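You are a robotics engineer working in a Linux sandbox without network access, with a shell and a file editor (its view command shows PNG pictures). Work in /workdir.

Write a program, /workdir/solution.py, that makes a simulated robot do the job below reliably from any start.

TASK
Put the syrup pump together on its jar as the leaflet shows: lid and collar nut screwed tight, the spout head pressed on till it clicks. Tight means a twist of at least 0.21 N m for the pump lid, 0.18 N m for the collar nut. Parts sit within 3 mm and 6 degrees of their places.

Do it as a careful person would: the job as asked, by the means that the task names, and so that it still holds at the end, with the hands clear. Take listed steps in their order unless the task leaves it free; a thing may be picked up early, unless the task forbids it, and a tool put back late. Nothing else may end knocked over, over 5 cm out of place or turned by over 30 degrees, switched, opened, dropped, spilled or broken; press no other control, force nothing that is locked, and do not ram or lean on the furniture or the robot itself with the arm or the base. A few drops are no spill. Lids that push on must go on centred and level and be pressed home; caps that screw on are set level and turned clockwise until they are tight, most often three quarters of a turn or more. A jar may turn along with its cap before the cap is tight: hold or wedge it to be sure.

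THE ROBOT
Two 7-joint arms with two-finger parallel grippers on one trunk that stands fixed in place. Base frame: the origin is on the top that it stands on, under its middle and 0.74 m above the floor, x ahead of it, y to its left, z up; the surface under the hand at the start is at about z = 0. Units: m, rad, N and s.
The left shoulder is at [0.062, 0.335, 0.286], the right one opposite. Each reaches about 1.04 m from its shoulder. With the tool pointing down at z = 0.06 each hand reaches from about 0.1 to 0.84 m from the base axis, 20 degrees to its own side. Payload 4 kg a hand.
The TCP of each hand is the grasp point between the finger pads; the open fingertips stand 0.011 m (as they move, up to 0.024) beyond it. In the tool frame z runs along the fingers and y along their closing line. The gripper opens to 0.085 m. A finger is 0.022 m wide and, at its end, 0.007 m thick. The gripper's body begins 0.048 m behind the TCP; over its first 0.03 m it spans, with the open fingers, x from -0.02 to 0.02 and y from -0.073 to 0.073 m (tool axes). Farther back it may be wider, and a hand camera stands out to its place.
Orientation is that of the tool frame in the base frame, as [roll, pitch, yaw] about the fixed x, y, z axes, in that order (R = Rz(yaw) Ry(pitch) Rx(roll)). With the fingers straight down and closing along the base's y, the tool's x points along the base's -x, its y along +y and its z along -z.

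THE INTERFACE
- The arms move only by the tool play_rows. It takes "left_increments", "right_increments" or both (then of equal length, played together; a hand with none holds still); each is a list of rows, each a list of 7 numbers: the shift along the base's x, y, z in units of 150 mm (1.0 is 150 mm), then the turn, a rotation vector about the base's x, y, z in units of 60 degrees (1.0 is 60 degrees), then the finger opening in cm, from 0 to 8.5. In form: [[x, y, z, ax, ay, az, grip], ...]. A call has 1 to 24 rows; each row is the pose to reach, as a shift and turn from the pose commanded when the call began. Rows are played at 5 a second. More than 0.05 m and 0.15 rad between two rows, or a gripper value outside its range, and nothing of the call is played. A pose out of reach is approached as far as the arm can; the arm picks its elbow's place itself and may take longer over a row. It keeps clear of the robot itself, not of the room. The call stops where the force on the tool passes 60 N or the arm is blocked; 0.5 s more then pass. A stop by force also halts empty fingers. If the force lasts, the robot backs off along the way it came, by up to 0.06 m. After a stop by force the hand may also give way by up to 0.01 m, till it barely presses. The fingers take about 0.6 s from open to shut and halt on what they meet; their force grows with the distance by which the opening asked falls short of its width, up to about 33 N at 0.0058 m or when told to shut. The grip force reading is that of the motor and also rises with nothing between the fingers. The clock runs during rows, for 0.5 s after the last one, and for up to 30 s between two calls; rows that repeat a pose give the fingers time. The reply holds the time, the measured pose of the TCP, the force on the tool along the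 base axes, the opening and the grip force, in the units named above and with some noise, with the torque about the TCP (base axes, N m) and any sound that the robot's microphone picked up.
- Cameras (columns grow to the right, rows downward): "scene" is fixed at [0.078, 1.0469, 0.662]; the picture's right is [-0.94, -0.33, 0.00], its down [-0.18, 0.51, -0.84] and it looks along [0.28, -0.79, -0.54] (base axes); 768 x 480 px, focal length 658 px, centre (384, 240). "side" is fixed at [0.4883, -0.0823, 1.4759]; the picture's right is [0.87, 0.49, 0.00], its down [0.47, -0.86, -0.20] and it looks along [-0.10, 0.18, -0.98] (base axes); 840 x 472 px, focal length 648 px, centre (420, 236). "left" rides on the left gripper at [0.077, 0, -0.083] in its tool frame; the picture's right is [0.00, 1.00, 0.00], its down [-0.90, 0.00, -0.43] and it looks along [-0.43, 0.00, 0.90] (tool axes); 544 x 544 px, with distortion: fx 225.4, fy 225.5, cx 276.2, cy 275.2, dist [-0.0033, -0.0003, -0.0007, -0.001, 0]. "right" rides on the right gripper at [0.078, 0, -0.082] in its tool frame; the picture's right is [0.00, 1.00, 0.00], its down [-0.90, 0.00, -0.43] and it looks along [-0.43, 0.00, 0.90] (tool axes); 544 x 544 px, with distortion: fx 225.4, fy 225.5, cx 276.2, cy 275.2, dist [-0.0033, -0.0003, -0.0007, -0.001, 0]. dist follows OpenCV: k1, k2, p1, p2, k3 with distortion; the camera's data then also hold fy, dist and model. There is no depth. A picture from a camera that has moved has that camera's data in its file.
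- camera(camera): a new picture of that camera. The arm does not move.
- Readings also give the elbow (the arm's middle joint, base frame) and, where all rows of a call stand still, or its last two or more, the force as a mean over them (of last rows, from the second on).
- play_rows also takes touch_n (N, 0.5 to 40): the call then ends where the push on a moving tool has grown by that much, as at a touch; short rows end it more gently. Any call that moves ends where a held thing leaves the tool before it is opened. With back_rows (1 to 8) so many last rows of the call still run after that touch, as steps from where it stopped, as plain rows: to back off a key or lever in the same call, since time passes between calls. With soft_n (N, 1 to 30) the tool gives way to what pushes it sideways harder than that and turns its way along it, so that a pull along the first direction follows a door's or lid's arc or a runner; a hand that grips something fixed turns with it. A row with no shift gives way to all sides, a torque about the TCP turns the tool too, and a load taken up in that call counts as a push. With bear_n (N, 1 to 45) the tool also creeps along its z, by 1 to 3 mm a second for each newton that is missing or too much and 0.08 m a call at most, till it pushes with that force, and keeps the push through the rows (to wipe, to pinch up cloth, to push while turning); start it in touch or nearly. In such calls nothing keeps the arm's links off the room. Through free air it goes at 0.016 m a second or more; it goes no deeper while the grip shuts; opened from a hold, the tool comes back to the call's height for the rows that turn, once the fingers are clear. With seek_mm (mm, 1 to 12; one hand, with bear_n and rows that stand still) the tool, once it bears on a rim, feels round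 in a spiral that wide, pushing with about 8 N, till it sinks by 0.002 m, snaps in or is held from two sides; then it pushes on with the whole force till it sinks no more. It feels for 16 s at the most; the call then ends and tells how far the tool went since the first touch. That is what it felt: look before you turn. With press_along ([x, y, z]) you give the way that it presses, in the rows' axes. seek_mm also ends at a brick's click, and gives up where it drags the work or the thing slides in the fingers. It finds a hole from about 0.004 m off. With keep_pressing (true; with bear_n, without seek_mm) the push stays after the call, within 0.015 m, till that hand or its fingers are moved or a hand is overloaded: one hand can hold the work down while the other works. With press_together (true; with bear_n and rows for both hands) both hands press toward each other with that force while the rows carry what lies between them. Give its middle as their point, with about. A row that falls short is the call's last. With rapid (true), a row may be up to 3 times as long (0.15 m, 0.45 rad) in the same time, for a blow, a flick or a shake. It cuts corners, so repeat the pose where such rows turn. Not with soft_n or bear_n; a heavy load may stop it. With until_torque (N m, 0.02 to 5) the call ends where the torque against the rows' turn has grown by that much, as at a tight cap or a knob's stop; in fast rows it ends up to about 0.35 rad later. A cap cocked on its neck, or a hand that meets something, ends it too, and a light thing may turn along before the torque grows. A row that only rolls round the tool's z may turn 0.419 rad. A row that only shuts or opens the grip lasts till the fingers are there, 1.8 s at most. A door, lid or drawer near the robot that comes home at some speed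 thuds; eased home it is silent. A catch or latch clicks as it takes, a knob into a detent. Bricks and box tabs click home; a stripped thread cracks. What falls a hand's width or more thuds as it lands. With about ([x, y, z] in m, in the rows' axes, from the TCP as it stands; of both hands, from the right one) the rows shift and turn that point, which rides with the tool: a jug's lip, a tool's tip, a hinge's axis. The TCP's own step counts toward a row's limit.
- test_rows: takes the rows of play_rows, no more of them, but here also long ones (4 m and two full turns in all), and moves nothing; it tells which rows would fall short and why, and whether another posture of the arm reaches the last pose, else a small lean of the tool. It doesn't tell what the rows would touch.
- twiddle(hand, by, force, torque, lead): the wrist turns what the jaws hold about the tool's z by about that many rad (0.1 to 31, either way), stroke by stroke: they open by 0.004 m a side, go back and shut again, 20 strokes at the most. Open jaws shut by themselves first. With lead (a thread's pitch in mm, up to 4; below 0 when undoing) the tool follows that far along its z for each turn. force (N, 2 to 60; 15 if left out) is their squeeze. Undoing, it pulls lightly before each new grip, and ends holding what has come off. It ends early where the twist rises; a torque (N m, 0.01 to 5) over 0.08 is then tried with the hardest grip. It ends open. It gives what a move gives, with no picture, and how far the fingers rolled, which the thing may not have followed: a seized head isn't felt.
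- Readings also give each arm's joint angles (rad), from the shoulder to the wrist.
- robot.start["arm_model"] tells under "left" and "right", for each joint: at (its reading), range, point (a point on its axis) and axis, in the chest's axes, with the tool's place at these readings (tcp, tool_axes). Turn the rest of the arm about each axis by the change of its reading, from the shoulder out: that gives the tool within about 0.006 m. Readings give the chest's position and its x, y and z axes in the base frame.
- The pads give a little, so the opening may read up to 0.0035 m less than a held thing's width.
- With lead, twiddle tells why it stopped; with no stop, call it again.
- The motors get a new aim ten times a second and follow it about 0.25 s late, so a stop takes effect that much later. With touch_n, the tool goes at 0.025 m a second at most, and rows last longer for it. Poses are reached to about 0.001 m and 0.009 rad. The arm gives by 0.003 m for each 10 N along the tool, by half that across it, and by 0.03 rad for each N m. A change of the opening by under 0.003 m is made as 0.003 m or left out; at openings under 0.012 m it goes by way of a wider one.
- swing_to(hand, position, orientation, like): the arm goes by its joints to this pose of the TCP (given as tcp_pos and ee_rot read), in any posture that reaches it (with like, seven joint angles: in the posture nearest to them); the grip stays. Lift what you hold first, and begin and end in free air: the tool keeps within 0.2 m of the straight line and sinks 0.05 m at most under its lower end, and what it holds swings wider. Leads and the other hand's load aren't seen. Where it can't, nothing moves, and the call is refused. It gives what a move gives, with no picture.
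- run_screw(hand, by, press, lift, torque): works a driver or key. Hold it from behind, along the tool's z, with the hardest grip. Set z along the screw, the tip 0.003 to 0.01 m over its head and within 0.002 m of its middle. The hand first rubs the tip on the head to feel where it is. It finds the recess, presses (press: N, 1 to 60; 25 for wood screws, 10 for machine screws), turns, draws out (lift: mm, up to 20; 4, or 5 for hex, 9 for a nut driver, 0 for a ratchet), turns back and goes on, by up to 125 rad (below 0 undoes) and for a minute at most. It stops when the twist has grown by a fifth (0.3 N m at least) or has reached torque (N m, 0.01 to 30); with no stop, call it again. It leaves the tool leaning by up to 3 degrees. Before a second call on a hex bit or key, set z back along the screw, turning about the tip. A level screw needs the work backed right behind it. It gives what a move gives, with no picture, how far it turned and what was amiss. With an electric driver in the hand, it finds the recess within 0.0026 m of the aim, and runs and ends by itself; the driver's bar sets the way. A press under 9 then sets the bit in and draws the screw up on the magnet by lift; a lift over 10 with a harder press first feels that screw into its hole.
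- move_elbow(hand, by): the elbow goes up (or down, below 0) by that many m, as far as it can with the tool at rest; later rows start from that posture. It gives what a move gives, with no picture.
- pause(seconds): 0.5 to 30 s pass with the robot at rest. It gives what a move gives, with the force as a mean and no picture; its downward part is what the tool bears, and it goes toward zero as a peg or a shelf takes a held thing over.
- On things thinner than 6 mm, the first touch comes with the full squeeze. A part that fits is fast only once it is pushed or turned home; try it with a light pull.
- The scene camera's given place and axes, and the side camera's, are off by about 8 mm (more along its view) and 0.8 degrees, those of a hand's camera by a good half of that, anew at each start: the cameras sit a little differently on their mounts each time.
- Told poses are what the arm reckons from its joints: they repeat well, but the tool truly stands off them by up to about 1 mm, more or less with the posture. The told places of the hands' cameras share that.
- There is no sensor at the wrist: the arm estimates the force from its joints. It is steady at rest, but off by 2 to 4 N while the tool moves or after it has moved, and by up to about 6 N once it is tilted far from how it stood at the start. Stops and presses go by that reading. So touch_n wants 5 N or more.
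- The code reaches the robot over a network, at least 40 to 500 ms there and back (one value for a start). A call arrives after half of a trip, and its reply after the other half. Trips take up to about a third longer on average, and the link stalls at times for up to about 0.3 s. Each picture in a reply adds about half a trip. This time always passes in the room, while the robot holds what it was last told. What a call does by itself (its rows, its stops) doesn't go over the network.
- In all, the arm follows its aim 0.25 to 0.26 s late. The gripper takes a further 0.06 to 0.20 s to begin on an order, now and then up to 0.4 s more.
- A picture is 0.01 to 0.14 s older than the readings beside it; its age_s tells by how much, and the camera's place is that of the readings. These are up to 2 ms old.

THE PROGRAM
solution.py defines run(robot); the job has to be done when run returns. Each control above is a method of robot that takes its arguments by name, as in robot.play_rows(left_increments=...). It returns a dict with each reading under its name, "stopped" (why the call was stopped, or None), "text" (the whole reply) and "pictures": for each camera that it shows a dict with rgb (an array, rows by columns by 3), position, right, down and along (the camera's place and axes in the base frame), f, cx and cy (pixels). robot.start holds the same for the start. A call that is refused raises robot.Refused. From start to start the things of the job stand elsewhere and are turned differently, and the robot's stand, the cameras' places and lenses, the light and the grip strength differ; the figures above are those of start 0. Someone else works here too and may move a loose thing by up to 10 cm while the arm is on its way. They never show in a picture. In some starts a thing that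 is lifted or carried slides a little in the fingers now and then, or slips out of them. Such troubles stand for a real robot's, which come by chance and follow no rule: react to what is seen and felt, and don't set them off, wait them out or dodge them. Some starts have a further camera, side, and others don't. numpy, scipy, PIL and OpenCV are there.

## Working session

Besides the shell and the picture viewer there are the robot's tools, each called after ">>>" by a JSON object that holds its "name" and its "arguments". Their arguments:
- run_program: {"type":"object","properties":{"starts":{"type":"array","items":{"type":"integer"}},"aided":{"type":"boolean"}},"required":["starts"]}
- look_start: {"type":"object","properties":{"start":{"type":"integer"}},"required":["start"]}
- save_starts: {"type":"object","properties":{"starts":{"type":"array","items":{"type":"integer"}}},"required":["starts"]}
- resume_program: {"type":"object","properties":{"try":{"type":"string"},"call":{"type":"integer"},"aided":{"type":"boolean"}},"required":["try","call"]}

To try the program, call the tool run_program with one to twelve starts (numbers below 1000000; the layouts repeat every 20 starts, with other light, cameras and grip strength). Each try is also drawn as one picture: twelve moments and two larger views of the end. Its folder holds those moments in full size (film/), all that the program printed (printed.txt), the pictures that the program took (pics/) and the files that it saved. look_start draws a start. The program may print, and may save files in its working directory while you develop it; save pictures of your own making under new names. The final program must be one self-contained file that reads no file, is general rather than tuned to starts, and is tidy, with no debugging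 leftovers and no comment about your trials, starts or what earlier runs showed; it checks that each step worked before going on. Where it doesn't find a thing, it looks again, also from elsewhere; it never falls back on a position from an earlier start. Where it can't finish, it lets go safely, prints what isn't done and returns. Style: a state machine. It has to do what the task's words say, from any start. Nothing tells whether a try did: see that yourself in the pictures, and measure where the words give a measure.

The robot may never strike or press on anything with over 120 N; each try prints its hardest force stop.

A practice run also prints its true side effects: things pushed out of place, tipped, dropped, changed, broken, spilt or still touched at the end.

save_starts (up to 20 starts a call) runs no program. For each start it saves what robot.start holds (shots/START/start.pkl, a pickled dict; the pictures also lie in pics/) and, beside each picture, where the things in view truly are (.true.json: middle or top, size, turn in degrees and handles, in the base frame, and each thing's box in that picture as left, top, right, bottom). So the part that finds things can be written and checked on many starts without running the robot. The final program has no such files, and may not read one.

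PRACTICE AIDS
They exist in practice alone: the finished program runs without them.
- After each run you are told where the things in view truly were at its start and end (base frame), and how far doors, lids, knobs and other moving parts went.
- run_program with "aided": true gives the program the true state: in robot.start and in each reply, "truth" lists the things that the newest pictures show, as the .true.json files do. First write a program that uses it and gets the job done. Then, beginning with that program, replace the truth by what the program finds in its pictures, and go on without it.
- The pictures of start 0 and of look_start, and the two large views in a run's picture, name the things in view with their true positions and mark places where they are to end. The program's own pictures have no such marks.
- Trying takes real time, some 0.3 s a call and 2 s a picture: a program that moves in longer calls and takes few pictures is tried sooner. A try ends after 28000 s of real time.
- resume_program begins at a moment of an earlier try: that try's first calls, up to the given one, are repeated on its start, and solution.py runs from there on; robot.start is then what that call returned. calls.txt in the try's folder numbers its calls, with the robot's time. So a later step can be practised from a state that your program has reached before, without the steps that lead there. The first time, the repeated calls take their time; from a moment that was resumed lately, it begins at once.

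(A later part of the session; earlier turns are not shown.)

View /workdir/view/s.png

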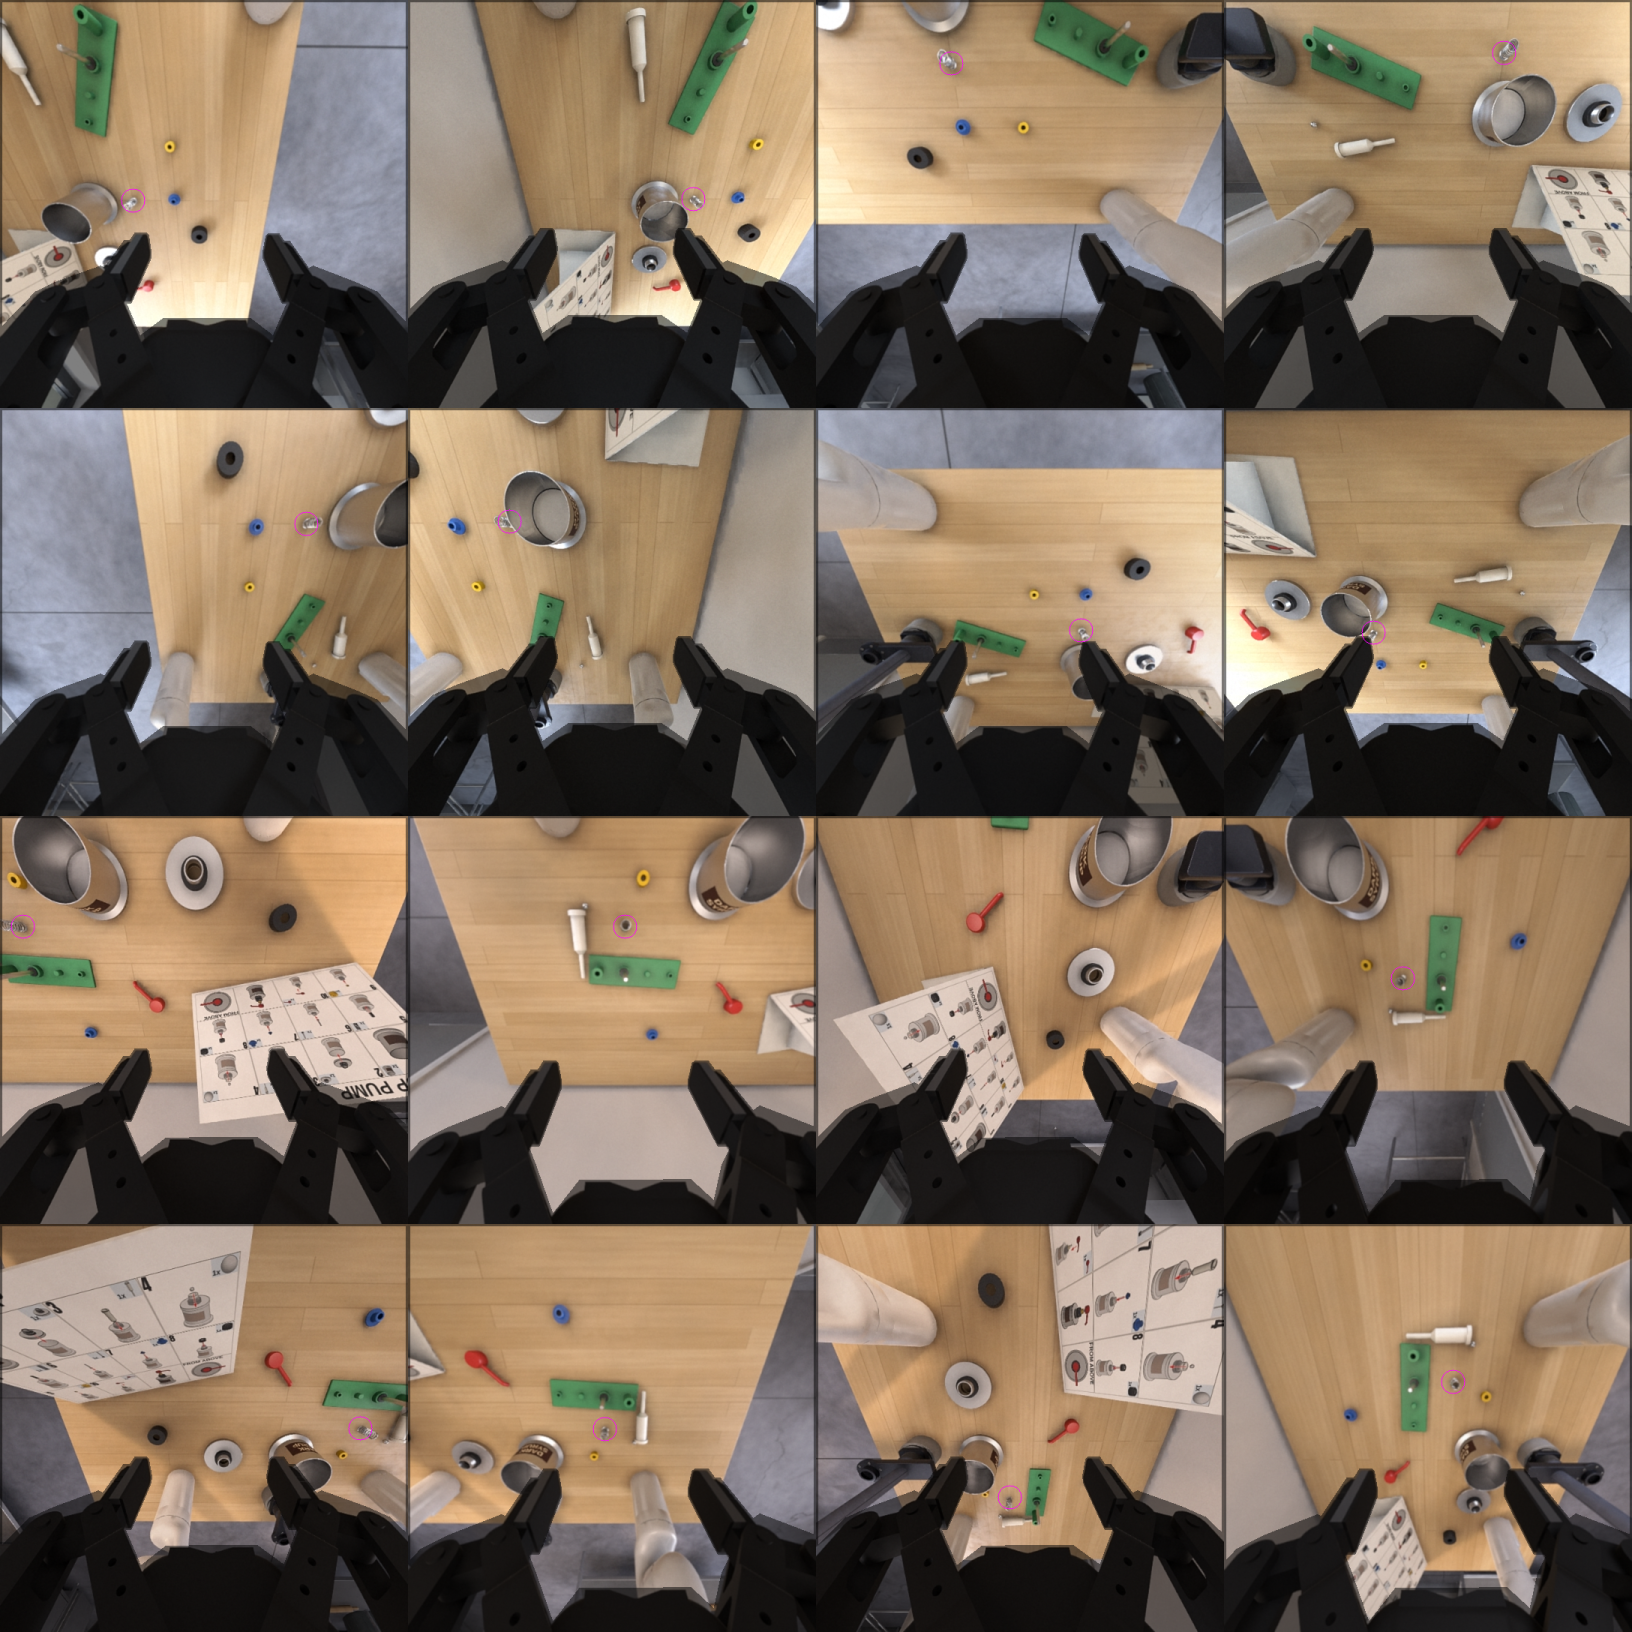

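```bash
cd /workdir && ls -la . src dev && wc -l src/*.py && cat src/10_geometry.py src/15_shapes.py src/20_parts.py
```

```text
.:
total 88
drwxr-xr-x  9 agent agent  4096 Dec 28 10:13 .
drwxr-xr-x 22 root  root   4096 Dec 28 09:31 ..
-rw-r--r--  1 agent agent   147 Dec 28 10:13 build.py
drwxr-xr-x  2 agent agent  4096 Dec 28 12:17 dev
drwxr-xr-x  2 agent agent  4096 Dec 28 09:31 pics
drwxr-xr-x 28 agent agent  4096 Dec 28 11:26 runs
drwxr-xr-x 22 agent agent  4096 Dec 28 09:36 shots
-rw-r--r--  1 agent agent 43925 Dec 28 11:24 solution.py
drwxr-xr-x  2 agent agent  4096 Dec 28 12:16 src
drwxr-xr-x  3 agent agent  4096 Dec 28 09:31 start0
drwxr-xr-x  2 agent agent  4096 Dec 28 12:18 view

dev:
total 184
drwxr-xr-x 2 agent agent  4096 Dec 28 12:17 .
drwxr-xr-x 9 agent agent  4096 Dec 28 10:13 ..
-rw-r--r-- 1 agent agent  2197 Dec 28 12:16 common.py
-rw-r--r-- 1 agent agent  6426 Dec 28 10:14 exp1.py
-rw-r--r-- 1 agent agent  1020 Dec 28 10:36 exp2.py
-rw-r--r-- 1 agent agent 13796 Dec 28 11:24 exp3.py
-rw-r--r-- 1 agent agent  1443 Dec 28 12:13 geo.py
-rw-r--r-- 1 agent agent  3419 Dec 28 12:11 geofit.py
-rw-r--r-- 1 agent agent  5304 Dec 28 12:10 grip.pkl
-rw-r--r-- 1 agent agent  3257 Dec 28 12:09 gripfit.py
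-rw-r--r-- 1 agent agent  5064 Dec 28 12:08 joint.py
-rw-r--r-- 1 agent agent 75086 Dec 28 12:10 joint2.pkl
-rw-r--r-- 1 agent agent  1364 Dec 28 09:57 kin0.py
-rw-r--r-- 1 agent agent  3633 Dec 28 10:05 lib0.py
-rw-r--r-- 1 agent agent  2741 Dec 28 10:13 mock.py
-rw-r--r-- 1 agent agent  4737 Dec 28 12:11 mount.pkl
-rw-r--r-- 1 agent agent  4394 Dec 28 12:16 old_parts.py
-rw-r--r-- 1 agent agent  1198 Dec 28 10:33 show.py
-rw-r--r-- 1 agent agent  1044 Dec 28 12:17 t_survey.py
-rw-r--r-- 1 agent agent  3183 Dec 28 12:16 vis.py

src:
total 68
drwxr-xr-x 2 agent agent  4096 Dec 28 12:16 .
drwxr-xr-x 9 agent agent  4096 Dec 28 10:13 ..
-rw-r--r-- 1 agent agent  3557 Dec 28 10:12 10_geometry.py
-rw-r--r-- 1 agent agent  7232 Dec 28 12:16 15_shapes.py
-rw-r--r-- 1 agent agent  4040 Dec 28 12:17 20_parts.py
-rw-r--r-- 1 agent agent 10964 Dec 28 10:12 30_arm.py
-rw-r--r-- 1 agent agent  8983 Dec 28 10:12 40_planner.py
-rw-r--r-- 1 agent agent 10449 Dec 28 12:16 50_vision.py
-rw-r--r-- 1 agent agent  5456 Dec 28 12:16 60_finding.py
  115 src/10_geometry.py
  139 src/15_shapes.py
   60 src/20_parts.py
  205 src/30_arm.py
  159 src/40_planner.py
  179 src/50_vision.py
   91 src/60_finding.py
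  948 total
import cv2
import numpy as np
from scipy import ndimage
from scipy.spatial.transform import Rotation

# ----------------------------------------------------------------------------
# Geometry: a pose is a 4 x 4 matrix; lengths are in metres, angles in radians
# ----------------------------------------------------------------------------

UP = np.array([0.0, 0.0, 1.0])
DEGREE = np.pi / 180
inverse = np.linalg.inv


class Setback(Exception):
    """A step did not work out; the state machine takes a fresh look and tries again."""


def length(v):
    return np.linalg.norm(v, axis=-1)


def unit(v):
    v = np.asarray(v, float)
    return v / np.maximum(length(v), 1e-12)[..., None]


def wrap(angle):
    return (angle + np.pi) % (2 * np.pi) - np.pi


def heading(angle):
    return np.stack([np.cos(angle), np.sin(angle), np.zeros_like(angle, float)], axis=-1)


def pose_of(position=(0, 0, 0), axes=np.eye(3)):
    pose = np.eye(4)
    pose[:3, :3], pose[:3, 3] = axes, position
    return pose


def shift(x=0.0, y=0.0, z=0.0):
    return pose_of((x, y, z))


def turn(x=0.0, y=0.0, z=0.0):
    return pose_of(axes=Rotation.from_rotvec((x, y, z)).as_matrix())


def pose_along(position, axis):
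    """A pose whose z is the given axis and whose y is level."""
    z = unit(axis)
    y = unit(np.cross(UP, z)) if abs(z[2]) < 0.999999 else np.array([0.0, 1.0, 0.0])
    return pose_of(position, np.column_stack([np.cross(y, z), y, z]))


def yaw_of(pose):
    return np.arctan2(pose[1, 0], pose[0, 0])


def lean_of(pose):
    return np.arccos(np.clip(pose[2, 2], -1, 1))


def transform(pose, points):
    return np.asarray(points) @ pose[:3, :3].T + pose[:3, 3]


def gap(start, end):
    """The shift and the rotation vector that lead from one pose (or stack of poses) to another."""
    rotation = end[..., :3, :3] @ np.swapaxes(start[..., :3, :3], -1, -2)
    return end[..., :3, 3] - start[..., :3, 3], Rotation.from_matrix(rotation).as_rotvec()


def moved(pose, offset, rotation=(0, 0, 0)):
    return pose_of(pose[:3, 3] + offset, Rotation.from_rotvec(rotation).as_matrix() @ pose[:3, :3])


def between(start, end, count):
    """Evenly spaced poses after start, up to and with end."""
    offset, rotation = gap(start, end)
    share = np.arange(1, count + 1)[:, None] / count
    poses = np.tile(np.eye(4), (count, 1, 1))
    poses[:, :3, 3] = start[:3, 3] + share * offset
    poses[:, :3, :3] = Rotation.from_rotvec(share * rotation).as_matrix() @ start[:3, :3]
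    return poses


POINT_DOWN = turn(y=np.pi)


class Cylinder:
    """A solid cylinder that stands on the origin of a pose, along its z."""

    def __init__(self, pose, radius, low, high):
        self.into, self.radius, self.low, self.high = inverse(pose), radius, low, high

    def distance(self, points):
        local = transform(self.into, points)
        radial = np.hypot(local[..., 0], local[..., 1]) - self.radius
        axial = np.maximum(self.low - local[..., 2], local[..., 2] - self.high)
        outside = np.hypot(np.maximum(radial, 0), np.maximum(axial, 0))
        return outside + np.minimum(np.maximum(radial, axial), 0)


class Box:
    """A solid box between two corners, in the axes of a pose."""

    def __init__(self, pose, low, high):
        self.into, self.low, self.high = inverse(pose), np.array(low), np.array(high)

    def distance(self, points):
        local = transform(self.into, points)
        beyond = np.maximum(self.low - local, local - self.high)
        return length(np.maximum(beyond, 0)) + np.minimum(beyond.max(axis=-1), 0)


# ----------------------------------------------------------------------------
# Shapes as a camera sees them. edges(eye, spacing) gives points and tangents on the lines that
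# may show, hides(points, eye) tells which points lie behind the shape, skin holds points on its surface.
# ----------------------------------------------------------------------------

def circle(radius, height, count):
    out = heading((np.arange(count) + 0.5) * 2 * np.pi / count)
    return out * radius + UP * height, np.cross(UP, out)


def line(start, end, spacing):
    count = int(np.clip(length(end - start) / spacing, 1, 40))
    share = (np.arange(count)[:, None] + 0.5) / count
    return start + share * (end - start), np.tile(unit(end - start), (count, 1))


def joined(pieces):
    return [np.concatenate(item) for item in zip(*pieces)]


class Lathe:
    """A turned body; its outline's (radius, height) corners, in mm, run up the outside and down the bore."""

    def __init__(self, outline, pose=np.eye(4)):
        self.pose, self.into = pose, inverse(pose)
        self.corners = np.array(outline, float) / 1000
        self.runs = np.roll(self.corners, -1, axis=0) - self.corners
        self.drums = [(max(r, r + dr), z, z + dz) for (r, z), (dr, dz) in zip(self.corners, self.runs) if dz > 0]
        middles = self.corners + self.runs / 2
        areas = np.cumsum(middles[:, 0] * length(self.runs))
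        spots = np.interp((np.arange(60) + 0.5) / 60, np.r_[0, areas / areas[-1]], np.arange(len(areas) + 1))
        radius, height = (self.corners[spots.astype(int)] + self.runs[spots.astype(int)] * (spots % 1)[:, None]).T
        self.skin = transform(pose, heading(2.4 * np.arange(60)) * radius[:, None] + UP * height[:, None])
        self.hulls = [transform(pose, np.vstack([circle(r, z, 16)[0] for z in ends])) for r, *ends in self.drums]

    def edges(self, eye, spacing):
        eye = transform(self.into, eye)
        pieces = [circle(r, z, int(np.clip(2 * np.pi * r / spacing, 8, 100))) for r, z in self.corners if r > 0]
        for (r, z), (dr, dz) in zip(self.corners, self.runs):
            graze = (r + dr / dz * (eye[2] - z)) / (length(eye[:2]) + 1e-9) if dz > spacing / 2 else 1
            if abs(graze) < 1:
                for out in heading(np.arctan2(eye[1], eye[0]) + np.arccos(graze) * np.array([-1, 1])):
                    pieces.append(line(out * r + UP * z, out * (r + dr) + UP * (z + dz), spacing))
        points, tangents = joined(pieces)
        return transform(self.pose, points), tangents @ self.pose[:3, :3].T

    def hides(self, points, eye):
        points = transform(self.into, points)
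        rays = unit(transform(self.into, eye) - points)
        rise = np.where(np.abs(rays[:, 2:]) < 1e-4, 1e-4, rays[:, 2:])
        (r, z), (dr, dz) = self.corners.T, self.runs.T
        first, more = (z - points[:, 2:]) / rise, dz / rise
        flat, lean, away = [np.sum(a[:, :2] * b[:, :2], axis=1)[:, None]
                            for a, b in ((rays, rays), (rays, points), (points, points))]
        a = flat * more ** 2 - dr ** 2 + 1e-18
        b = (lean + flat * first) * more - r * dr
        discriminant = b ** 2 - a * (away + 2 * lean * first + flat * first ** 2 - r ** 2)
        share = (np.sqrt(np.abs(discriminant)) * np.array([-1, 1])[:, None, None] - b) / a
        return ((discriminant > 0) & (share > 0) & (share < 1) & (first + share * more > 0.0003)).any(axis=(0, 2))


class Globe:
    """A mirror ball that rests on the origin: beside its rim it shows the line where it mirrors the horizon."""

    def __init__(self, radius):
        self.radius = radius / 1000
        self.centre = UP * self.radius
        self.skin = self.centre + 0.45 * self.radius * np.vstack([np.eye(3), -np.eye(3)])
        self.hulls = [self.centre + self.radius * np.vstack([circle(np.sin(a), np.cos(a), 8)[0] for a in np.arange(5) * np.pi / 4])]

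    def edges(self, eye, spacing):
        towards = unit(eye - self.centre)
        around, onward = circle(1, 0, int(np.clip(2 * np.pi * self.radius / spacing, 12, 60)))
        axes = pose_along(self.centre, towards)[:3, :3]
        normals = unit(towards + around)
        return joined([(self.centre + self.radius * around @ axes.T, onward @ axes.T),
                       (self.centre + self.radius * normals, unit(np.cross(np.cross(normals, onward), normals)))])

    def hides(self, points, eye):
        rays, towards = unit(eye - points), self.centre - points
        return (np.sum(rays * towards, axis=1) > 0) & (length(np.cross(rays, towards)) < 0.97 * self.radius)


class Wire:
    """A round wire or tube of a radius, along a course of points; both in mm."""

    def __init__(self, course, radius):
        self.course, self.radius = np.array(course, float) / 1000, radius / 1000
        self.marks = np.r_[0, np.cumsum(length(np.diff(self.course, axis=0)))]
        self.core, self.skin = self.sample(1.5 * self.radius)[0], self.sample(self.marks[-1] / 40)[0]
        self.hulls = [(self.skin[:, None] + self.radius * np.vstack([np.eye(3), -np.eye(3)])).reshape(-1, 3)]

    def sample(self, spacing):
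        marks = np.arange(spacing / 2, self.marks[-1], spacing)
        points = np.column_stack([np.interp(marks, self.marks, axis) for axis in self.course.T])
        return points, unit(np.diff(self.course, axis=0))[np.searchsorted(self.marks, marks) - 1]

    def edges(self, eye, spacing):
        points, tangents = self.sample(max(spacing, self.marks[-1] / 150))
        aside = self.radius * unit(np.cross(tangents, eye - points))
        return np.vstack([points + aside, points - aside]), np.vstack([tangents, tangents])

    def hides(self, points, eye):
        rays = unit(eye - points)
        ahead = rays @ self.core.T - np.sum(rays * points, axis=1)[:, None]
        apart = np.sum(self.core ** 2, axis=1) - 2 * points @ self.core.T + np.sum(points ** 2, axis=1)[:, None]
        return ((ahead > self.radius) & (apart - ahead ** 2 < (0.95 * self.radius) ** 2)).any(axis=1)


class Lines:
    """Straight edges, as pairs of ends in mm; they hide nothing."""

    def __init__(self, ends):
        self.ends = np.array(ends, float) / 1000
        self.skin = self.ends.reshape(-1, 3)
        self.hulls = [self.skin]

    def edges(self, eye, spacing):
        return joined([line(start, end, spacing) for start, end in self.ends])

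    def hides(self, points, eye):
        return np.zeros(len(points), bool)


class Panel(Lines):
    """A flat rectangle, given by its corners in turn."""

    def __init__(self, corners):
        super().__init__(list(zip(corners, corners[1:] + corners[:1])))
        self.origin, self.sides = self.ends[0, 0], self.ends[:2, 1] - self.ends[:2, 0]
        self.skin = self.origin + (np.array(list(np.ndindex(9, 7))) + 0.5) / (9, 7) @ self.sides
        self.into = inverse(np.vstack([self.sides, unit(np.cross(*self.sides))]))

    def hides(self, points, eye):
        points, eye = (points - self.origin) @ self.into, (eye - self.origin) @ self.into
        crossing = points[:, :2] + (eye[:2] - points[:, :2]) * points[:, 2:] / (points[:, 2:] - eye[2] + 1e-12)
        return (points[:, 2] * np.sign(eye[2]) < -0.001) & (np.abs(crossing - 0.5) < 0.5).all(axis=1)


# ----------------------------------------------------------------------------
# The things of the job. A thing's frame has its origin in the middle of its foot, z up as it is built in.
# Dimensions in this table are in mm and degrees.
# ----------------------------------------------------------------------------

class Thing:
    """Something to find and keep clear of.

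    size is half the width of its main body; rests are the ways in which it can lie, as roll and pitch.
    """

    def __init__(self, name, colour, size, shapes, rests=((0, 0),)):
        self.name, self.colour, self.size, self.shapes = name, colour, size / 1000, shapes
        self.rests = [turn(y=pitch * DEGREE) @ turn(x=roll * DEGREE) for roll, pitch in rests]
        self.hulls = [hull for shape in shapes for hull in shape.hulls]
        self.skin = np.vstack([shape.skin for shape in shapes if shape is shapes[0] or not isinstance(shape, Lathe)])
        self.centre = shapes[0].skin.mean(axis=0)
        self.round = len(shapes) == 1 and isinstance(shapes[0], (Lathe, Globe))
        if self.round:
            self.centre[:2] = 0
        self.height = np.vstack(self.hulls)[:, 2].max()

    def lowest(self, pose):
        return transform(pose, np.vstack(self.hulls))[:, 2].min()

    def resting(self, attitude, spot):
        """The pose in which it rests in that attitude, with its centre over the spot."""
        return pose_of(spot - transform(attitude, self.centre) * (1, 1, 0) - UP * self.lowest(attitude)) @ attitude


def spring_course():
    turns = np.linspace(0, 9, 217)
    return heading(2 * np.pi * turns) * 9.2 + UP * np.interp(turns, (0, 1, 8, 9), (1.1, 2.4, 42.6, 43.9))[:, None]


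def peg(x, radius, top, bore=0):
    return Lathe([(radius, 8), (radius, top), (bore, top), (bore, 8)], shift(x / 1000))


JAR = Thing("syrup jar", "grey", 54, [Lathe([(0, 0), (65, 0), (66, 12), (54, 18), (54, 115), (52.5, 115), (52.5, 8), (0, 8)])])
RACK = Thing("drain rack", "green", 35, [*[Panel([(-110, -35, z), (110, -35, z), (110, 35, z), (-110, 35, z)]) for z in (8, 0)],
                                         peg(85, 12, 54, 6), peg(25, 15, 20, 11.5), peg(-30, 7, 22), peg(-85, 9, 20, 5)])
LEAFLET = Thing("leaflet", "white", 100, [Panel([(-210, -96, 1), (210, -96, 1), (210, 92, 265), (-210, 92, 265)])])
LID = Thing("pump lid", "grey", 58, [Lathe([(57, 0), (58, 13.3), (25.8, 13.3), (25.8, 27.3), (18.1, 27.3), (18.1, 43.3),
                                            (15.2, 43.3), (15.2, 11), (55, 11), (55, 0)])], [(0, 0), (0, 180), (0, 143)])
BARREL = Thing("pump barrel", "white", 15, [Lathe([(5, 0), (5, 53.3), (14.1, 63.7), (14.1, 130.3), (18.1, 130.3), (18.1, 139),
                                                   (12.2, 139), (11, 136), (11, 68), (3, 68), (3, 0)])], [(0, 85), (0, 180)])
BALL = Thing("valve ball", "grey", 6, [Globe(7)])
SPRING = Thing("pump spring", "grey", 10, [Wire(spring_course(), 0.9)], [(0, 0), (0, 90)])
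PLUNGER = Thing("pump plunger", "grey", 9, [Lathe([(0, 0), (10.3, 0), (10.3, 15.5), (5, 15.5), (5, 89), (3.4, 92.3), (0, 92.3)])], [(0, 0), (0, 93)])
BUSH = Thing("guide bush", "blue", 15, [Lathe([(10.3, 0), (10.3, 8.1), (16.9, 8.1), (16.9, 11.3), (8.9, 11.3), (8.9, 25),
                                               (5.4, 25.3), (5.4, 0)])], [(0, 0), (0, 180), (0, 120), (0, 51)])
NUT = Thing("collar nut", "black", 25, [Lathe([(25.3, 0), (25.3, 27.3), (9.9, 27.3), (9.9, 23.4), (20.5, 23.4), (20.5, 0)])], [(0, 0), (0, 180), (0, 90)])
RING = Thing("portion ring", "yellow", 12, [Lathe([(11.8, 0), (11.8, 16.2), (5.4, 16.2), (5.4, 0)])], [(0, 0), (0, 90)])
SPOUT = Thing("spout head", "red", 19, [Lathe([(16.5, 0), (18.9, 2.2), (18.9, 21.8), (16, 26.3), (0, 26.3), (0, 13), (5, 13), (5, 0)]),
                                        Wire([(19, 0, 17.2), (71, 0, 16.8), (78.6, 0, 8)], 4.9)], [(0, 0), (180, 0), (90, 10), (-90, 10)])
STEPS = [LID, BARREL, BALL, SPRING, PLUNGER, BUSH, NUT, RING, SPOUT]
THINGS = [JAR, LID, RACK, LEAFLET, NUT, BARREL, SPOUT, BUSH, RING, PLUNGER, SPRING, BALL]
```

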